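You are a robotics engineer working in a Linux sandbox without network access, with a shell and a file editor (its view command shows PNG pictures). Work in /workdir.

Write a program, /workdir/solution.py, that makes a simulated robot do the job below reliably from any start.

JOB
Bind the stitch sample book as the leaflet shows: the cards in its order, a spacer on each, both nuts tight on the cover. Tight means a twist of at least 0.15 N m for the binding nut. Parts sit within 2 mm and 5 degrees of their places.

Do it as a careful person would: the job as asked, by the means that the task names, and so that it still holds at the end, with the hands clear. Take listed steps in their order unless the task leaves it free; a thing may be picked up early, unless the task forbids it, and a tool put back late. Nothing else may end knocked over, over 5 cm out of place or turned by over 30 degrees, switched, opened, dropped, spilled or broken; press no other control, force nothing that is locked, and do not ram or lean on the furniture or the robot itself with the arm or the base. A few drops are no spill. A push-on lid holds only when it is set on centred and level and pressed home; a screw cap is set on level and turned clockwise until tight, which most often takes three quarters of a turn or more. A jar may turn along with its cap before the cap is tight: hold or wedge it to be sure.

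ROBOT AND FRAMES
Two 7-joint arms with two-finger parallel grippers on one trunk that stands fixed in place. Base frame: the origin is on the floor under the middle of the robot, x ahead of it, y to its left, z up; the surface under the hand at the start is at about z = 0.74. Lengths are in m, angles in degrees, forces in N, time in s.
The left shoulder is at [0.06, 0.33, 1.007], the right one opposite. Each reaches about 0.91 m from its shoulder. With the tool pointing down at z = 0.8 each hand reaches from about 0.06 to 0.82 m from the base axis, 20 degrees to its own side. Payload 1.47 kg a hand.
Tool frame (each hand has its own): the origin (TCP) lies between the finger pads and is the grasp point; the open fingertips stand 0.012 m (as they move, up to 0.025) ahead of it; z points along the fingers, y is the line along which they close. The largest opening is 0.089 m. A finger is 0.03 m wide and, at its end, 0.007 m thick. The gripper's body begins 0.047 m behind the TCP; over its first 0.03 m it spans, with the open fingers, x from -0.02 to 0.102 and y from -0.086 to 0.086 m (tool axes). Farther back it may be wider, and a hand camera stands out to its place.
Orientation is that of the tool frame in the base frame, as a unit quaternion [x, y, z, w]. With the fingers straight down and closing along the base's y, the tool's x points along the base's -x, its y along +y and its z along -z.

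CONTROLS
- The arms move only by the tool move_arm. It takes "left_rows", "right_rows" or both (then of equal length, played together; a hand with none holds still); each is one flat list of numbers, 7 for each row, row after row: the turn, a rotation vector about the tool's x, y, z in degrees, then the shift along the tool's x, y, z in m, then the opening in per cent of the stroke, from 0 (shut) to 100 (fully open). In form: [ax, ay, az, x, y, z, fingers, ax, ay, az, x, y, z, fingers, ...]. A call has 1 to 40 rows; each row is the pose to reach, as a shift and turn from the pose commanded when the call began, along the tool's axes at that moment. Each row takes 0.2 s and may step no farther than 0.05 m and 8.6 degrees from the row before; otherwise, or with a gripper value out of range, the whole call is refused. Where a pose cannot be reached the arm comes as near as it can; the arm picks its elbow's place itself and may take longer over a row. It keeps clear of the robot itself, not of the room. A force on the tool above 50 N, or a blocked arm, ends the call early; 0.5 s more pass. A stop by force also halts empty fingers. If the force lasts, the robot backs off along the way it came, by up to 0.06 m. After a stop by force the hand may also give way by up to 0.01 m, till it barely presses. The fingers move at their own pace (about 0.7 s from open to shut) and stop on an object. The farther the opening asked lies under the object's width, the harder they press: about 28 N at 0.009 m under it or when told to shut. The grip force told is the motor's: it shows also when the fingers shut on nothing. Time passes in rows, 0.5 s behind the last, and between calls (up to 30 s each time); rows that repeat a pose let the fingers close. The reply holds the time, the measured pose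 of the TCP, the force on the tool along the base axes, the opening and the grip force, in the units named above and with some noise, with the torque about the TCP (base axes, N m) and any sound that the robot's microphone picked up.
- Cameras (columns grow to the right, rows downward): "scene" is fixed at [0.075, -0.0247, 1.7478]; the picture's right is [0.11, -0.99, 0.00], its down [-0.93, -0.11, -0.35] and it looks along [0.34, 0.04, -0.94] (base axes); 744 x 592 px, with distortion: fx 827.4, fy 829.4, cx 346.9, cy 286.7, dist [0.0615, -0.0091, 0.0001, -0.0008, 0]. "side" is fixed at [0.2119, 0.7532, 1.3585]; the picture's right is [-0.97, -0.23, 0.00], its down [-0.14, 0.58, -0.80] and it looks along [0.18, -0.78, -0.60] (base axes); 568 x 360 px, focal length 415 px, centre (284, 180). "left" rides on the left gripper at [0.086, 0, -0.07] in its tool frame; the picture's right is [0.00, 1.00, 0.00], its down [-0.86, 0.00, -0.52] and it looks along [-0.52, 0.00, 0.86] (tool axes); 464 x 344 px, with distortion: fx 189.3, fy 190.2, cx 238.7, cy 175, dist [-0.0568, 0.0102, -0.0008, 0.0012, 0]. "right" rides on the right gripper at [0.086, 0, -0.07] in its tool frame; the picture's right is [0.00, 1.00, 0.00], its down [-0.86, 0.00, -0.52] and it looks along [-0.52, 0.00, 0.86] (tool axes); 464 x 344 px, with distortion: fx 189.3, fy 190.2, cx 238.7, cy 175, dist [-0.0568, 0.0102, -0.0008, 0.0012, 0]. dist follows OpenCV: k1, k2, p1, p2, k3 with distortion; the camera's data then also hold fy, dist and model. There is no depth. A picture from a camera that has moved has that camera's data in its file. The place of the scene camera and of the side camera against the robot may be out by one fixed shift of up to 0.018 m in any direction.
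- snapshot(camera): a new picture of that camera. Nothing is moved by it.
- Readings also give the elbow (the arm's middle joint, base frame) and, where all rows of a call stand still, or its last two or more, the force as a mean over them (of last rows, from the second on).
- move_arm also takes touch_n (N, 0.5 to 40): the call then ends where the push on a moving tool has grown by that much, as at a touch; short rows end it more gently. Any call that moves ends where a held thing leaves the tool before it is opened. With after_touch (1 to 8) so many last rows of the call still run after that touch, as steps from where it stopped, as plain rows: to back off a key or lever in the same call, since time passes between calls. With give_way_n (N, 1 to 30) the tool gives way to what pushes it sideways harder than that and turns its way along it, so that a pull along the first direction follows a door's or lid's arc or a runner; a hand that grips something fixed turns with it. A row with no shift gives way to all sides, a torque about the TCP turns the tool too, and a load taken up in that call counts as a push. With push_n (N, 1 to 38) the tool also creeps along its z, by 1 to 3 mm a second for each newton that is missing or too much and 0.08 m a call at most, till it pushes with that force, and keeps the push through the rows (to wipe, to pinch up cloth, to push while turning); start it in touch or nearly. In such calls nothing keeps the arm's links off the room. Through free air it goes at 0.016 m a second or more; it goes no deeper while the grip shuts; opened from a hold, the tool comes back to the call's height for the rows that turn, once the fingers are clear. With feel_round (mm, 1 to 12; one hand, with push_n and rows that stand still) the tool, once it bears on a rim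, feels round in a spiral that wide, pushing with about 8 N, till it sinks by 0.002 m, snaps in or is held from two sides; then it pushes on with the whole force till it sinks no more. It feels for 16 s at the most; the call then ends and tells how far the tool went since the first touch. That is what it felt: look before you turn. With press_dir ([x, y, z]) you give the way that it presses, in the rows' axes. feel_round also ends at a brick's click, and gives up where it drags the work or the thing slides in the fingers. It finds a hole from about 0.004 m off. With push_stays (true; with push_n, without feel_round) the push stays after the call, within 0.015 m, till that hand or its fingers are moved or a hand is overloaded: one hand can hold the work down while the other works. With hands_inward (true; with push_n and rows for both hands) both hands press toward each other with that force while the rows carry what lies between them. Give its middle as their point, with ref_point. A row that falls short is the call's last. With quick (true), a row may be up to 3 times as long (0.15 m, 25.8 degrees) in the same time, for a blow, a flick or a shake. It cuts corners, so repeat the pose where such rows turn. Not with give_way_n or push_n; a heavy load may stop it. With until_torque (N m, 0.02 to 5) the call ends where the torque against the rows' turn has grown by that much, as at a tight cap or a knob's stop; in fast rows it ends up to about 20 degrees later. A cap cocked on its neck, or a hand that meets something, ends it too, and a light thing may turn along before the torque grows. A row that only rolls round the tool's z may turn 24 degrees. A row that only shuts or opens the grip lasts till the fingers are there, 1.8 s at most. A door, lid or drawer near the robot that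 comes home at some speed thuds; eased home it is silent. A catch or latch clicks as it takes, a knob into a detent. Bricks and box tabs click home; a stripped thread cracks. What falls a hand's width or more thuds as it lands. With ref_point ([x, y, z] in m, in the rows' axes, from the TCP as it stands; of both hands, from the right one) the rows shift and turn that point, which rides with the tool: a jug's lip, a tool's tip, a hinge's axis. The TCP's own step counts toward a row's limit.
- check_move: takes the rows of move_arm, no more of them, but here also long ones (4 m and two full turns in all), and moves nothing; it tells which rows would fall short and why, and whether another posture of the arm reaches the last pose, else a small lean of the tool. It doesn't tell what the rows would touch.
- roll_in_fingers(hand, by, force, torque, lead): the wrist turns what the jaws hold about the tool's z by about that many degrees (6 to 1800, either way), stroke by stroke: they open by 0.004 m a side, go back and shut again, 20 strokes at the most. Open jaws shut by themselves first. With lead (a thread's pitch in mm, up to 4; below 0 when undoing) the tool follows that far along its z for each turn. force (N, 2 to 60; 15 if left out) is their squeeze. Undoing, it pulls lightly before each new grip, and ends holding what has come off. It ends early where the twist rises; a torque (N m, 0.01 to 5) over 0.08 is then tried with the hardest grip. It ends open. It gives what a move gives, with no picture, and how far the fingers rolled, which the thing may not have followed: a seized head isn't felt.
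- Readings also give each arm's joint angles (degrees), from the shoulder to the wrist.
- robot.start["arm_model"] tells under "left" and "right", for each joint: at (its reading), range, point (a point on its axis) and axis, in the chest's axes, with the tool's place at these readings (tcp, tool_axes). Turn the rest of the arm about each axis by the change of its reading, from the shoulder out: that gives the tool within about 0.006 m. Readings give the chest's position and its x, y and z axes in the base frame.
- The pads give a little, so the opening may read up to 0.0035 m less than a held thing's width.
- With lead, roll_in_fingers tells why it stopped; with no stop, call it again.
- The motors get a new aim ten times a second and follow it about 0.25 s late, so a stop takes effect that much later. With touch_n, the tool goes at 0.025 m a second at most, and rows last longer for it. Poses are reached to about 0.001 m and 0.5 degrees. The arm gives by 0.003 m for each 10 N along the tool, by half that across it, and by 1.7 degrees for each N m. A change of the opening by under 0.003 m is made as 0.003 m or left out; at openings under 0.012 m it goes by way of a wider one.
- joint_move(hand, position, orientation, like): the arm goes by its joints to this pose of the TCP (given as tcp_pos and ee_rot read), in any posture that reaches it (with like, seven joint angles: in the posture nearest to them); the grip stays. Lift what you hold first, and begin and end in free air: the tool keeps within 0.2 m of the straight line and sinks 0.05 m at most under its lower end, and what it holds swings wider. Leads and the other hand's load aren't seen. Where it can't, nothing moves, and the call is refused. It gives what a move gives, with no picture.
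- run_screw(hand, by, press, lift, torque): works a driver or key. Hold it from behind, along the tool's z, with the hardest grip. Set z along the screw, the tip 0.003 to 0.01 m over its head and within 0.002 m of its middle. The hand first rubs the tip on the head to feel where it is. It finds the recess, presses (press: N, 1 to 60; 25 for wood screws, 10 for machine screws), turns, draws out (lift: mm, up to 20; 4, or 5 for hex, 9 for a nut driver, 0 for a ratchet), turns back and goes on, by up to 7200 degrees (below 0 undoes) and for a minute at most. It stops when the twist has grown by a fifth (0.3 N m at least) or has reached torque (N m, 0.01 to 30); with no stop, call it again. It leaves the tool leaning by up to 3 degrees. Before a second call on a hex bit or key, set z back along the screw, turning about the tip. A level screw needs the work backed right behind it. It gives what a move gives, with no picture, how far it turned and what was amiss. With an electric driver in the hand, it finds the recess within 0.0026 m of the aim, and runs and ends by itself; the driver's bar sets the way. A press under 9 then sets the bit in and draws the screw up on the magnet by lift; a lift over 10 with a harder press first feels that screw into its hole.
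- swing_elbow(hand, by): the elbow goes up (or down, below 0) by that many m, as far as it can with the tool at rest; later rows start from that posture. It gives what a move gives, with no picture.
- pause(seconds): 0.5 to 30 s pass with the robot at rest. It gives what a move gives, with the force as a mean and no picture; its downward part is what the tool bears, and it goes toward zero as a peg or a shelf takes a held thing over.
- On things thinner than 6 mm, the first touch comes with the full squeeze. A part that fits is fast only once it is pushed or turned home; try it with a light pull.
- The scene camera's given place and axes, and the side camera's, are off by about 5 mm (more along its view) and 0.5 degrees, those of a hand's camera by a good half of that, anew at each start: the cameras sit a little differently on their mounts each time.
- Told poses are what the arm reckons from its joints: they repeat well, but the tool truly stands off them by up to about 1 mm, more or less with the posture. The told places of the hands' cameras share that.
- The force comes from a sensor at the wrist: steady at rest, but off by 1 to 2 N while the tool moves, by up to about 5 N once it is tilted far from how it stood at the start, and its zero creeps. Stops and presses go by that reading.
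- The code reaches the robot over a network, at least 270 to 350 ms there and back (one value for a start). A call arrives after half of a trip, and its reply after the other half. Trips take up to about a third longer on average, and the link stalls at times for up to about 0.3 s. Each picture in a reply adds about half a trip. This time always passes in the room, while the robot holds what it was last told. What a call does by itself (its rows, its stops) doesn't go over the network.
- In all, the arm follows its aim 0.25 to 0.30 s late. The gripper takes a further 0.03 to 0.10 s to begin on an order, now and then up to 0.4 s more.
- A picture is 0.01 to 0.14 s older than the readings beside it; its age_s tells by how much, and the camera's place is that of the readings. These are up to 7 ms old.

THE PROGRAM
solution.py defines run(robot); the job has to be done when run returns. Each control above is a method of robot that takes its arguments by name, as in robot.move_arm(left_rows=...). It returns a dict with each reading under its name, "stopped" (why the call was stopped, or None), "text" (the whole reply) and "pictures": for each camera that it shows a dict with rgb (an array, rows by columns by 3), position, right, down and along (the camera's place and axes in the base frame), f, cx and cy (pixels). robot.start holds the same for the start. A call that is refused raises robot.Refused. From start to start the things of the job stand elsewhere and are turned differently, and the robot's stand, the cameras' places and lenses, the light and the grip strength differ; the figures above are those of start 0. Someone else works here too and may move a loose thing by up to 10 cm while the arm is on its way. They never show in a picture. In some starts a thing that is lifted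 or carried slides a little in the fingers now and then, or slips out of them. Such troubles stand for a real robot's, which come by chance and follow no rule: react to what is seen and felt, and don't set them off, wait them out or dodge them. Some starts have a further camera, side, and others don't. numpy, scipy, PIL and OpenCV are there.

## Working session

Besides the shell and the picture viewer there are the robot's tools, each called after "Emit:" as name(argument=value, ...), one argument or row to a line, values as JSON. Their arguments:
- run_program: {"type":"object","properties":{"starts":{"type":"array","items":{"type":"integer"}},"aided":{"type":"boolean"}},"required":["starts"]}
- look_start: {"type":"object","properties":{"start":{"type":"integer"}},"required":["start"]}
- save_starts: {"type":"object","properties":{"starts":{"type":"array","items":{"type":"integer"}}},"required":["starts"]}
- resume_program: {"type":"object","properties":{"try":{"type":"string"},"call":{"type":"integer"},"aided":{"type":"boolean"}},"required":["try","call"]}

Start 0 reads:
clock: 0.0
left_tcp_pos: [0.4378, 0.1509, 1.0521]
left_ee_rot: [-0.001, 1.0, 0.0, 0.0]
left_wrist_force: [0.0, 0.0, 0.0]
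left_ft_torque: [0.0, 0.0, 0.0]
left_finger_gap: 0.0888
left_grip_force: 0.0
left_joint angles: [40.3, -12.3, -13.4, 115.6, -2.9, 76.4, -152.0]
left_elbow: [0.0581, 0.347, 1.304]
right_tcp_pos: [0.5841, -0.2704, 0.9957]
right_ee_rot: [-0.001, 1.0, 0.0, 0.001]
right_wrist_force: [0.0, 0.0, 0.0]
right_ft_torque: [0.0, 0.0, 0.0]
right_finger_gap: 0.0888
right_grip_force: 0.1
right_joint angles: [-58.4, 38.2, 85.6, 97.7, -38.7, 81.1, -147.2]
right_elbow: [0.201, -0.4601, 1.235]
chest position: [-0.0001, 0.0002, 1.007]
chest axes: [[1.0, 0.0004, 0.0], [-0.0004, 1.0, 0.0], [0.0, 0.0, 1.0]]
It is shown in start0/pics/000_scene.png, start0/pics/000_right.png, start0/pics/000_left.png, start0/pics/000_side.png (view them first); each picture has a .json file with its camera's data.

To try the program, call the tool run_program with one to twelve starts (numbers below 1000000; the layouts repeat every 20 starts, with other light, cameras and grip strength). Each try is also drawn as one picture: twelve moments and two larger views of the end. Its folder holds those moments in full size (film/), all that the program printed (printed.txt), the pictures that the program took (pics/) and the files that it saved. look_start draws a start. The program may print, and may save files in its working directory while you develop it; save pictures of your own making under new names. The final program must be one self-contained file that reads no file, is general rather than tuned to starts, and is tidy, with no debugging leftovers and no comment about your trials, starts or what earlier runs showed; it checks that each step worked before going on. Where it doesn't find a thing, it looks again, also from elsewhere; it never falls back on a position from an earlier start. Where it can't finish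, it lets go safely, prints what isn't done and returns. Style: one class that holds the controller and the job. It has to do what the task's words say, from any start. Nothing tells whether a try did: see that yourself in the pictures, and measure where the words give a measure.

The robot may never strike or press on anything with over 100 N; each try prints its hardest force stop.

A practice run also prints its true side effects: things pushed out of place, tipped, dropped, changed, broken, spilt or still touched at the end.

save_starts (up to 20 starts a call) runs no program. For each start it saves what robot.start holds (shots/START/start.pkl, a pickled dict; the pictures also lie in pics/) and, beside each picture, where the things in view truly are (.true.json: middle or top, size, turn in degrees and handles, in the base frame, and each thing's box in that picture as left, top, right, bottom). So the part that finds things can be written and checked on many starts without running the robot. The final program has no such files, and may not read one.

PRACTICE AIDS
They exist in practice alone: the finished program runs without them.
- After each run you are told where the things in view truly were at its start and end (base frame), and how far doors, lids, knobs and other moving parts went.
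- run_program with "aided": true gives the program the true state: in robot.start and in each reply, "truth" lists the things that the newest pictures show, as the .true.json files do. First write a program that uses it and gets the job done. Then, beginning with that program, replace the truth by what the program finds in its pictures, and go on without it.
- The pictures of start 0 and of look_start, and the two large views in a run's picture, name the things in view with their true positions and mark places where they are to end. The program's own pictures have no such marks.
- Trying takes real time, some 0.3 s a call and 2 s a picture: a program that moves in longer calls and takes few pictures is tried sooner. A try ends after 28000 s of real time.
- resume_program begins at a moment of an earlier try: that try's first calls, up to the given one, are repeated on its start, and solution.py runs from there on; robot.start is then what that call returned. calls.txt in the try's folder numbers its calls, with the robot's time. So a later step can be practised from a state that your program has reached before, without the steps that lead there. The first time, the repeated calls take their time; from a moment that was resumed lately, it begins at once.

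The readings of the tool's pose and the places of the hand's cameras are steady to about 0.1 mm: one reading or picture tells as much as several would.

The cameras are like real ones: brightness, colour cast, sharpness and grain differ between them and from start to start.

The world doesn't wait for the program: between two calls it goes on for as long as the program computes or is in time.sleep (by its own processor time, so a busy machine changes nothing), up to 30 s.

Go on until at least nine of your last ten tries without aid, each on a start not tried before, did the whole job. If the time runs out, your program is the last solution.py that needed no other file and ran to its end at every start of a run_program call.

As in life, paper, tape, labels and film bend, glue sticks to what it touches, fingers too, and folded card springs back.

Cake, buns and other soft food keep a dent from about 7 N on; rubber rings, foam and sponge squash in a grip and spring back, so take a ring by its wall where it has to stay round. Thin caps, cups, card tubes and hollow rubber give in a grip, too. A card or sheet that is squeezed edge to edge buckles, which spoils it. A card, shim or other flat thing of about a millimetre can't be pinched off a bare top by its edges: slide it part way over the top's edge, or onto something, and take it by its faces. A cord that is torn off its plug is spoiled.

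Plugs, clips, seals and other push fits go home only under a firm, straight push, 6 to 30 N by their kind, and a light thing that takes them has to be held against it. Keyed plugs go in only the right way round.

```bash
cd /workdir; ls -laR . | head -50; for f in start0/pics/*.json; do echo $f; cat $f; echo; done; nproc; free -g; python3 -c "import cv2, scipy, numpy, sys; print(cv2.__version__, scipy.__version__, numpy.__version__, sys.version)"
```

```text
.:
total 16
drwxr-xr-x  4 agent agent 4096 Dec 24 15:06 .
drwxr-xr-x 22 root  root  4096 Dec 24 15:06 ..
drwxr-xr-x  2 agent agent 4096 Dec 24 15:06 pics
drwxr-xr-x  3 agent agent 4096 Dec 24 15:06 start0

./pics:
total 8
drwxr-xr-x 2 agent agent 4096 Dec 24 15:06 .
drwxr-xr-x 4 agent agent 4096 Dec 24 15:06 ..

./start0:
total 12
drwxr-xr-x 3 agent agent 4096 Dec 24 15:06 .
drwxr-xr-x 4 agent agent 4096 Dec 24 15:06 ..
drwxr-xr-x 2 agent agent 4096 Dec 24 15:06 pics

./start0/pics:
total 1428
drwxr-xr-x 2 agent agent   4096 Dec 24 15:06 .
drwxr-xr-x 3 agent agent   4096 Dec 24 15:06 ..
-rw-r--r-- 1 agent agent    276 Jan  1  1970 000_left.json
-rw-r--r-- 1 agent agent 257274 Jan  1  1970 000_left.png
-rw-r--r-- 1 agent agent    274 Jan  1  1970 000_right.json
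-rw-r--r-- 1 agent agent 203646 Jan  1  1970 000_right.png
-rw-r--r-- 1 agent agent    275 Jan  1  1970 000_scene.json
-rw-r--r-- 1 agent agent 657675 Jan  1  1970 000_scene.png
-rw-r--r-- 1 agent agent    198 Jan  1  1970 000_side.json
-rw-r--r-- 1 agent agent 312646 Jan  1  1970 000_side.png
start0/pics/000_left.json
{"position": [0.3511, 0.1515, 1.1216], "right": [-0.0003, 1.0, -0.0003], "down": [0.8554, 0.0004, 0.5179], "along": [0.5179, -0.0001, -0.8554], "f": 189.3, "cx": 238.7, "cy": 175.0, "fy": 190.2, "dist": [-0.0568, 0.0102, -0.0008, 0.0012, 0], "model": "radial", "age_s": 0.019}
start0/pics/000_right.json
{"position": [0.4974, -0.2711, 1.0656], "right": [-0.0009, 1.0, 0.0005], "down": [0.8542, 0.0005, 0.5199], "along": [0.5199, 0.001, -0.8542], "f": 189.3, "cx": 238.7, "cy": 175.0, "fy": 190.2, "dist": [-0.0568, 0.0102, -0.0008, 0.0012, 0], "model": "radial", "age_s": 0.023}
start0/pics/000_scene.json
{"position": [0.075, -0.0247, 1.7478], "right": [0.1129, -0.9936, 0.0], "down": [-0.9324, -0.106, -0.3456], "along": [0.3433, 0.039, -0.9384], "f": 827.4, "cx": 346.9, "cy": 286.7, "fy": 829.4, "dist": [0.0615, -0.0091, 0.0001, -0.0008, 0], "model": "radial", "age_s": 0.061}
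start0/pics/000_side.json
{"position": [0.2119, 0.7532, 1.3585], "right": [-0.9735, -0.2288, 0.0], "down": [-0.1366, 0.5815, -0.802], "along": [0.1835, -0.7808, -0.5973], "f": 414.9, "cx": 284.0, "cy": 180.0, "age_s": 0.088}
2
               total        used        free      shared  buff/cache   available
Mem:               3           0           3           0           0           3
Swap:              0           0           0
4.12.0 1.16.1 2.3.5 3.13.15 (main, Aug  5 2026, 12:25:43) [GCC 15.3.0]
```

View /workdir/start0/pics/000_scene.png

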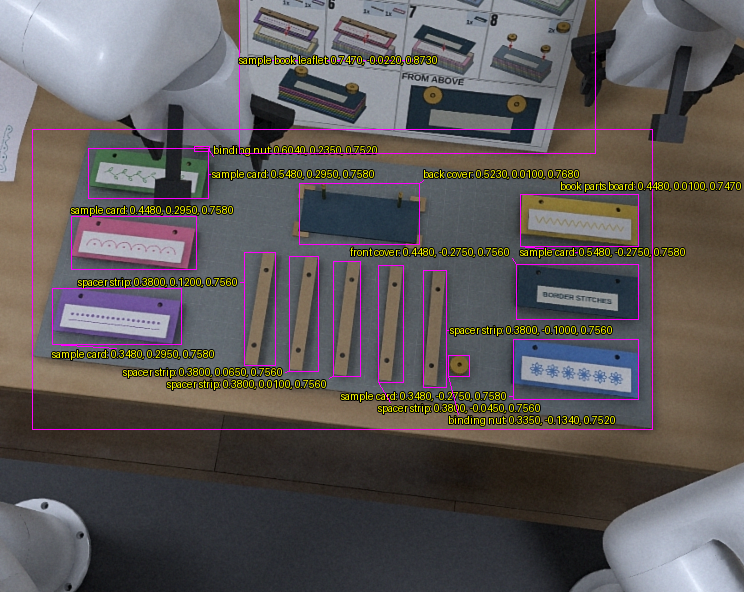

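View /workdir/start0/pics/000_right.png

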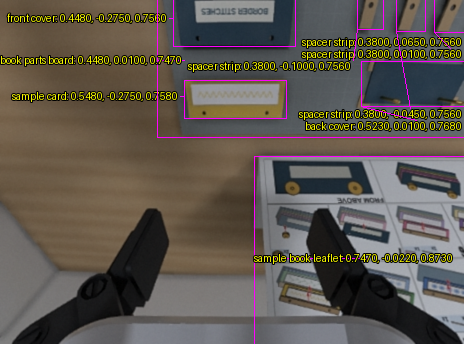

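View /workdir/start0/pics/000_left.png

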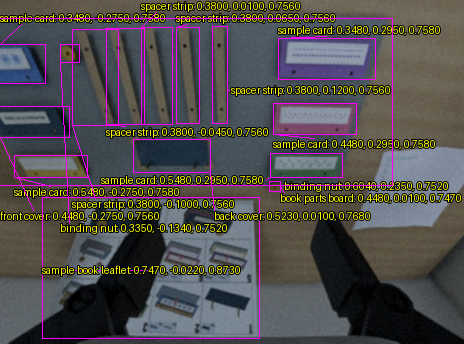

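View /workdir/start0/pics/000_side.png

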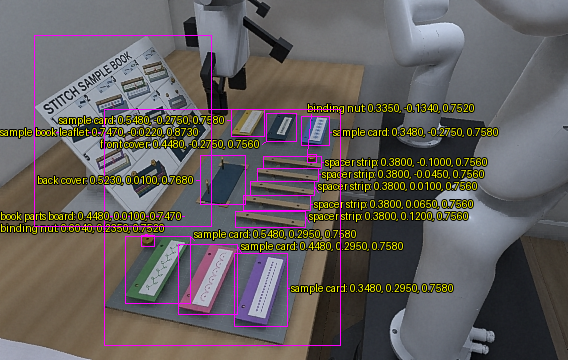

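Emit:
save_starts(
  starts=[0,1,2,3,4,5,6,7,8,9,10,11,12,13,14,15,16,17,18,19],
)

```text
shots/0: start.pkl, pics/000_scene.true.json, pics/000_right.true.json, pics/000_left.true.json, pics/000_side.true.json
shots/1: start.pkl, pics/000_scene.true.json, pics/000_right.true.json, pics/000_left.true.json, pics/000_side.true.json
shots/2: start.pkl, pics/000_scene.true.json, pics/000_right.true.json, pics/000_left.true.json, pics/000_side.true.json
shots/3: start.pkl, pics/000_scene.true.json, pics/000_right.true.json, pics/000_left.true.json, pics/000_side.true.json
shots/4: start.pkl, pics/000_scene.true.json, pics/000_right.true.json, pics/000_left.true.json, pics/000_side.true.json
shots/5: start.pkl, pics/000_scene.true.json, pics/000_right.true.json, pics/000_left.true.json, pics/000_side.true.json
shots/6: start.pkl, pics/000_scene.true.json, pics/000_right.true.json, pics/000_left.true.json, pics/000_side.true.json
shots/7: start.pkl, pics/000_scene.true.json, pics/000_right.true.json, pics/000_left.true.json, pics/000_side.true.json
shots/8: start.pkl, pics/000_scene.true.json, pics/000_right.true.json, pics/000_left.true.json, pics/000_side.true.json
shots/9: start.pkl, pics/000_scene.true.json, pics/000_right.true.json, pics/000_left.true.json, pics/000_side.true.json
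shots/10: start.pkl, pics/000_scene.true.json, pics/000_right.true.json, pics/000_left.true.json, pics/000_side.true.json
shots/11: start.pkl, pics/000_scene.true.json, pics/000_right.true.json, pics/000_left.true.json, pics/000_side.true.json
shots/12: start.pkl, pics/000_scene.true.json, pics/000_right.true.json, pics/000_left.true.json, pics/000_side.true.json
shots/13: start.pkl, pics/000_scene.true.json, pics/000_right.true.json, pics/000_left.true.json, pics/000_side.true.json
shots/14: start.pkl, pics/000_scene.true.json, pics/000_right.true.json, pics/000_left.true.json, pics/000_side.true.json
shots/15: start.pkl, pics/000_scene.true.json, pics/000_right.true.json, pics/000_left.true.json, pics/000_side.true.json
shots/16: start.pkl, pics/000_scene.true.json, pics/000_right.true.json, pics/000_left.true.json, pics/000_side.true.json
shots/17: start.pkl, pics/000_scene.true.json, pics/000_right.true.json, pics/000_left.true.json, pics/000_side.true.json
shots/18: start.pkl, pics/000_scene.true.json, pics/000_right.true.json, pics/000_left.true.json, pics/000_side.true.json
shots/19: start.pkl, pics/000_scene.true.json, pics/000_right.true.json, pics/000_left.true.json, pics/000_side.true.json
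```

```bash
cd /workdir; ls shots/0 shots/0/pics; cat shots/0/pics/000_scene.true.json; python3 -c "
import pickle
s=pickle.load(open('shots/0/start.pkl','rb'))
for k,v in s.items():
    if k=='pictures':
        for c,p in v.items():
            print(c,{a:(b if a!='rgb' else b.shape) for a,b in p.items()})
    else: print(k,':',v)
"
```

```text
shots/0:
pics
start.pkl

shots/0/pics:
000_left.json
000_left.png
000_left.true.json
000_right.json
000_right.png
000_right.true.json
000_scene.json
000_scene.png
000_scene.true.json
000_side.json
000_side.png
000_side.true.json
{"time_s": 0.0, "things": [{"name": "sample card", "centre": [0.348, -0.275, 0.758], "size": [0.15, 0.056, 0.006], "yaw": -90.0, "tilt": 0, "foot_top_z": [0.755, 0.761], "box": [513, 339, 638, 399]}, {"name": "spacer strip", "centre": [0.38, 0.12, 0.756], "size": [0.15, 0.016, 0.003], "yaw": 0.0, "tilt": 0, "foot_top_z": [0.755, 0.758], "box": [244, 252, 275, 365]}, {"name": "sample card", "centre": [0.548, 0.295, 0.758], "size": [0.15, 0.056, 0.006], "yaw": -90.0, "tilt": 0, "foot_top_z": [0.755, 0.761], "box": [88, 148, 208, 198]}, {"name": "spacer strip", "centre": [0.38, 0.065, 0.756], "size": [0.15, 0.016, 0.003], "yaw": 0.0, "tilt": 0, "foot_top_z": [0.755, 0.758], "box": [289, 256, 318, 371]}, {"name": "sample card", "centre": [0.548, -0.275, 0.758], "size": [0.15, 0.056, 0.006], "yaw": -90.0, "tilt": 0, "foot_top_z": [0.755, 0.761], "box": [520, 194, 638, 246]}, {"name": "spacer strip", "centre": [0.38, 0.01, 0.756], "size": [0.15, 0.016, 0.003], "yaw": 0.0, "tilt": 0, "foot_top_z": [0.755, 0.758], "box": [333, 261, 360, 376]}, {"name": "sample card", "centre": [0.348, 0.295, 0.758], "size": [0.15, 0.056, 0.006], "yaw": -90.0, "tilt": 0, "foot_top_z": [0.755, 0.761], "box": [52, 288, 181, 344]},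 {"name": "spacer strip", "centre": [0.38, -0.045, 0.756], "size": [0.15, 0.016, 0.003], "yaw": 0.0, "tilt": 0, "foot_top_z": [0.755, 0.758], "box": [378, 265, 403, 382]}, {"name": "sample card", "centre": [0.448, 0.295, 0.758], "size": [0.15, 0.056, 0.006], "yaw": -90.0, "tilt": 0, "foot_top_z": [0.755, 0.761], "box": [71, 216, 196, 269]}, {"name": "spacer strip", "centre": [0.38, -0.1, 0.756], "size": [0.15, 0.016, 0.003], "yaw": 0.0, "tilt": 0, "foot_top_z": [0.755, 0.758], "box": [423, 270, 446, 387]}, {"name": "front cover", "centre": [0.448, -0.275, 0.756], "size": [0.15, 0.056, 0.003], "yaw": -90.0, "tilt": 0, "foot_top_z": [0.755, 0.758], "box": [516, 264, 638, 319]}, {"name": "binding nut", "centre": [0.604, 0.235, 0.752], "size": [0.024, 0.024, 0.013], "yaw": -105.0, "tilt": 0, "foot_top_z": [0.746, 0.759], "box": [194, 146, 209, 151]}, {"name": "binding nut", "centre": [0.335, -0.134, 0.752], "size": [0.024, 0.024, 0.013], "yaw": -99.0, "tilt": 0, "foot_top_z": [0.746, 0.759], "box": [448, 355, 469, 376]}, {"name": "book parts board", "centre": [0.448, 0.01, 0.747], "size": [0.76, 0.32, 0.015], "yaw": -90.0, "tilt": 0, "foot_top_z": [0.74, 0.755], "box": [32, 129, 652, 429]}, {"name": "sample book leaflet", "centre": [0.747, -0.022, 0.873], "size": [0.42, 0.193, 0.265], "yaw": -90.0, "tilt": 0, "foot_top_z": [0.74, 1.005], "box": [239, -32, 595, 153]}, {"name": "back cover", "centre": [0.523, 0.01, 0.768], "size": [0.154, 0.06, 0.044], "yaw": -90.0, "tilt": 0, "foot_top_z": [0.746, 0.79], "box": [299, 183, 419, 244]}]}stopped : None
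text : clock: 0.0
left_tcp_pos: [0.4378, 0.1509, 1.0521]
left_ee_rot: [-0.001, 1.0, 0.0, 0.0]
left_wrist_force: [0.0, 0.0, 0.0]
left_ft_torque: [0.0, 0.0, 0.0]
left_finger_gap: 0.0888
left_grip_force: 0.0
left_joint angles: [40.3, -12.3, -13.4, 115.6, -2.9, 76.4, -152.0]
left_elbow: [0.0581, 0.347, 1.304]
right_tcp_pos: [0.5841, -0.2704, 0.9957]
right_ee_rot: [-0.001, 1.0, 0.0, 0.001]
right_wrist_force: [0.0, 0.0, 0.0]
right_ft_torque: [0.0, 0.0, 0.0]
right_finger_gap: 0.0888
right_grip_force: 0.1
right_joint angles: [-58.4, 38.2, 85.6, 97.7, -38.7, 81.1, -147.2]
right_elbow: [0.201, -0.4601, 1.235]
chest position: [-0.0001, 0.0002, 1.007]
chest axes: [[1.0, 0.0004, 0.0], [-0.0004, 1.0, 0.0], [0.0, 0.0, 1.0]]
clock : 0.0
left_tcp_pos : [0.4378, 0.1509, 1.0521]
left_ee_rot : [-0.001, 1.0, 0.0, 0.0]
left_wrist_force : [0.0, 0.0, 0.0]
left_ft_torque : [0.0, 0.0, 0.0]
left_finger_gap : 0.0888
left_grip_force : 0.0
left_joint angles : [40.3, -12.3, -13.4, 115.6, -2.9, 76.4, -152.0]
left_elbow : [0.0581, 0.347, 1.304]
right_tcp_pos : [0.5841, -0.2704, 0.9957]
right_ee_rot : [-0.001, 1.0, 0.0, 0.001]
right_wrist_force : [0.0, 0.0, 0.0]
right_ft_torque : [0.0, 0.0, 0.0]
right_finger_gap : 0.0888
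right_grip_force : 0.1
right_joint angles : [-58.4, 38.2, 85.6, 97.7, -38.7, 81.1, -147.2]
right_elbow : [0.201, -0.4601, 1.235]
chest position : [-0.0001, 0.0002, 1.007]
chest axes : [[1.0, 0.0004, 0.0], [-0.0004, 1.0, 0.0], [0.0, 0.0, 1.0]]
scene {'position': array([ 0.075 , -0.0247,  1.7478]), 'right': array([ 0.1129, -0.9936,  0.    ]), 'down': array([-0.9324, -0.106 , -0.3456]), 'along': array([ 0.3433,  0.039 , -0.9384]), 'f': 827.4, 'cx': 346.9, 'cy': 286.7, 'fy': 829.4, 'dist': array([ 0.0615, -0.0091,  0.0001, -0.0008,  0.    ]), 'model': 'radial', 'age_s': 0.061, 'rgb': (592, 744, 3)}
right {'position': array([ 0.4974, -0.2711,  1.0656]), 'right': array([-9.e-04,  1.e+00,  5.e-04]), 'down': array([8.542e-01, 5.000e-04, 5.199e-01]), 'along': array([ 0.5199,  0.001 , -0.8542]), 'f': 189.3, 'cx': 238.7, 'cy': 175.0, 'fy': 190.2, 'dist': array([-0.0568,  0.0102, -0.0008,  0.0012,  0.    ]), 'model': 'radial', 'age_s': 0.023, 'rgb': (344, 464, 3)}
left {'position': array([0.3511, 0.1515, 1.1216]), 'right': array([-3.e-04,  1.e+00, -3.e-04]), 'down': array([8.554e-01, 4.000e-04, 5.179e-01]), 'along': array([ 5.179e-01, -1.000e-04, -8.554e-01]), 'f': 189.3, 'cx': 238.7, 'cy': 175.0, 'fy': 190.2, 'dist': array([-0.0568,  0.0102, -0.0008,  0.0012,  0.    ]), 'model': 'radial', 'age_s': 0.019, 'rgb': (344, 464, 3)}
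side {'position': array([0.2119, 0.7532, 1.3585]), 'right': array([-0.9735, -0.2288,  0.    ]), 'down': array([-0.1366,  0.5815, -0.802 ]), 'along': array([ 0.1835, -0.7808, -0.5973]), 'f': 414.9, 'cx': 284.0, 'cy': 180.0, 'age_s': 0.088, 'rgb': (360, 568, 3)}
arm_model : {'left': {'at': [40.31, -12.31, -13.36, 115.56, -2.89, 76.43, -152.04], 'range': [[-175.0, 175.0], [-116.0, 118.0], [-175.0, 175.0], [-3.0, 181.0], [-175.0, 175.0], [-95.0, 178.0], [-175.0, 175.0]], 'point': [[0.06, 0.33, 0.0], [0.06, 0.33, 0.0], [0.0124, 0.3704, 0.2863], [0.0583, 0.3474, 0.2972], [0.3703, 0.1864, 0.2921], [0.3703, 0.1864, 0.2921], [0.4375, 0.1507, 0.1951]], 'axis': [[0.0, 0.0, -1.0], [0.6469, 0.7626, 0.0], [0.1625, -0.1379, -0.977], [0.4573, 0.8879, -0.0492], [-0.8589, 0.4554, 0.2344], [0.4684, 0.8835, -0.0002], [-0.0002, 0.0003, 1.0]], 'slides': [False, False, False, False, False, False, False], 'tcp': [0.4375, 0.1507, 0.0453], 'tool_axes': [[-1.0, -0.0006, -0.0002], [-0.0006, 1.0, -0.0003], [0.0002, -0.0003, -1.0]]}, 'right': {'at': [-58.45, 38.24, 85.56, 97.68, -38.68, 81.11, -147.21], 'range': [[-175.0, 175.0], [-116.0, 118.0], [-175.0, 175.0], [-3.0, 181.0], [-175.0, 175.0], [-95.0, 178.0], [-175.0, 175.0]], 'point': [[0.06, -0.33, 0.0], [0.06, -0.33, 0.0], [0.1549, -0.4846, 0.2301], [0.2012, -0.4599, 0.2276], [0.5195, -0.3119, 0.2352], [0.5195, -0.3119, 0.2352], [0.5836, -0.2706, 0.1384]], 'axis': [[0.0, 0.0, 1.0], [0.8522, 0.5233, 0.0], [0.3239, -0.5275, 0.7854], [-0.3437, 0.7078, 0.6171], [0.8303, 0.5361, -0.1524], [-0.5425, 0.84, -0.0008], [0.0023, 0.0006, -1.0]], 'slides': [False, False, False, False, False, False, False], 'tcp': [0.5839, -0.2705, -0.0114], 'tool_axes': [[-1.0, -0.0011, -0.0023], [-0.0011, 1.0, 0.0005], [0.0023, 0.0006, -1.0]]}}
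```

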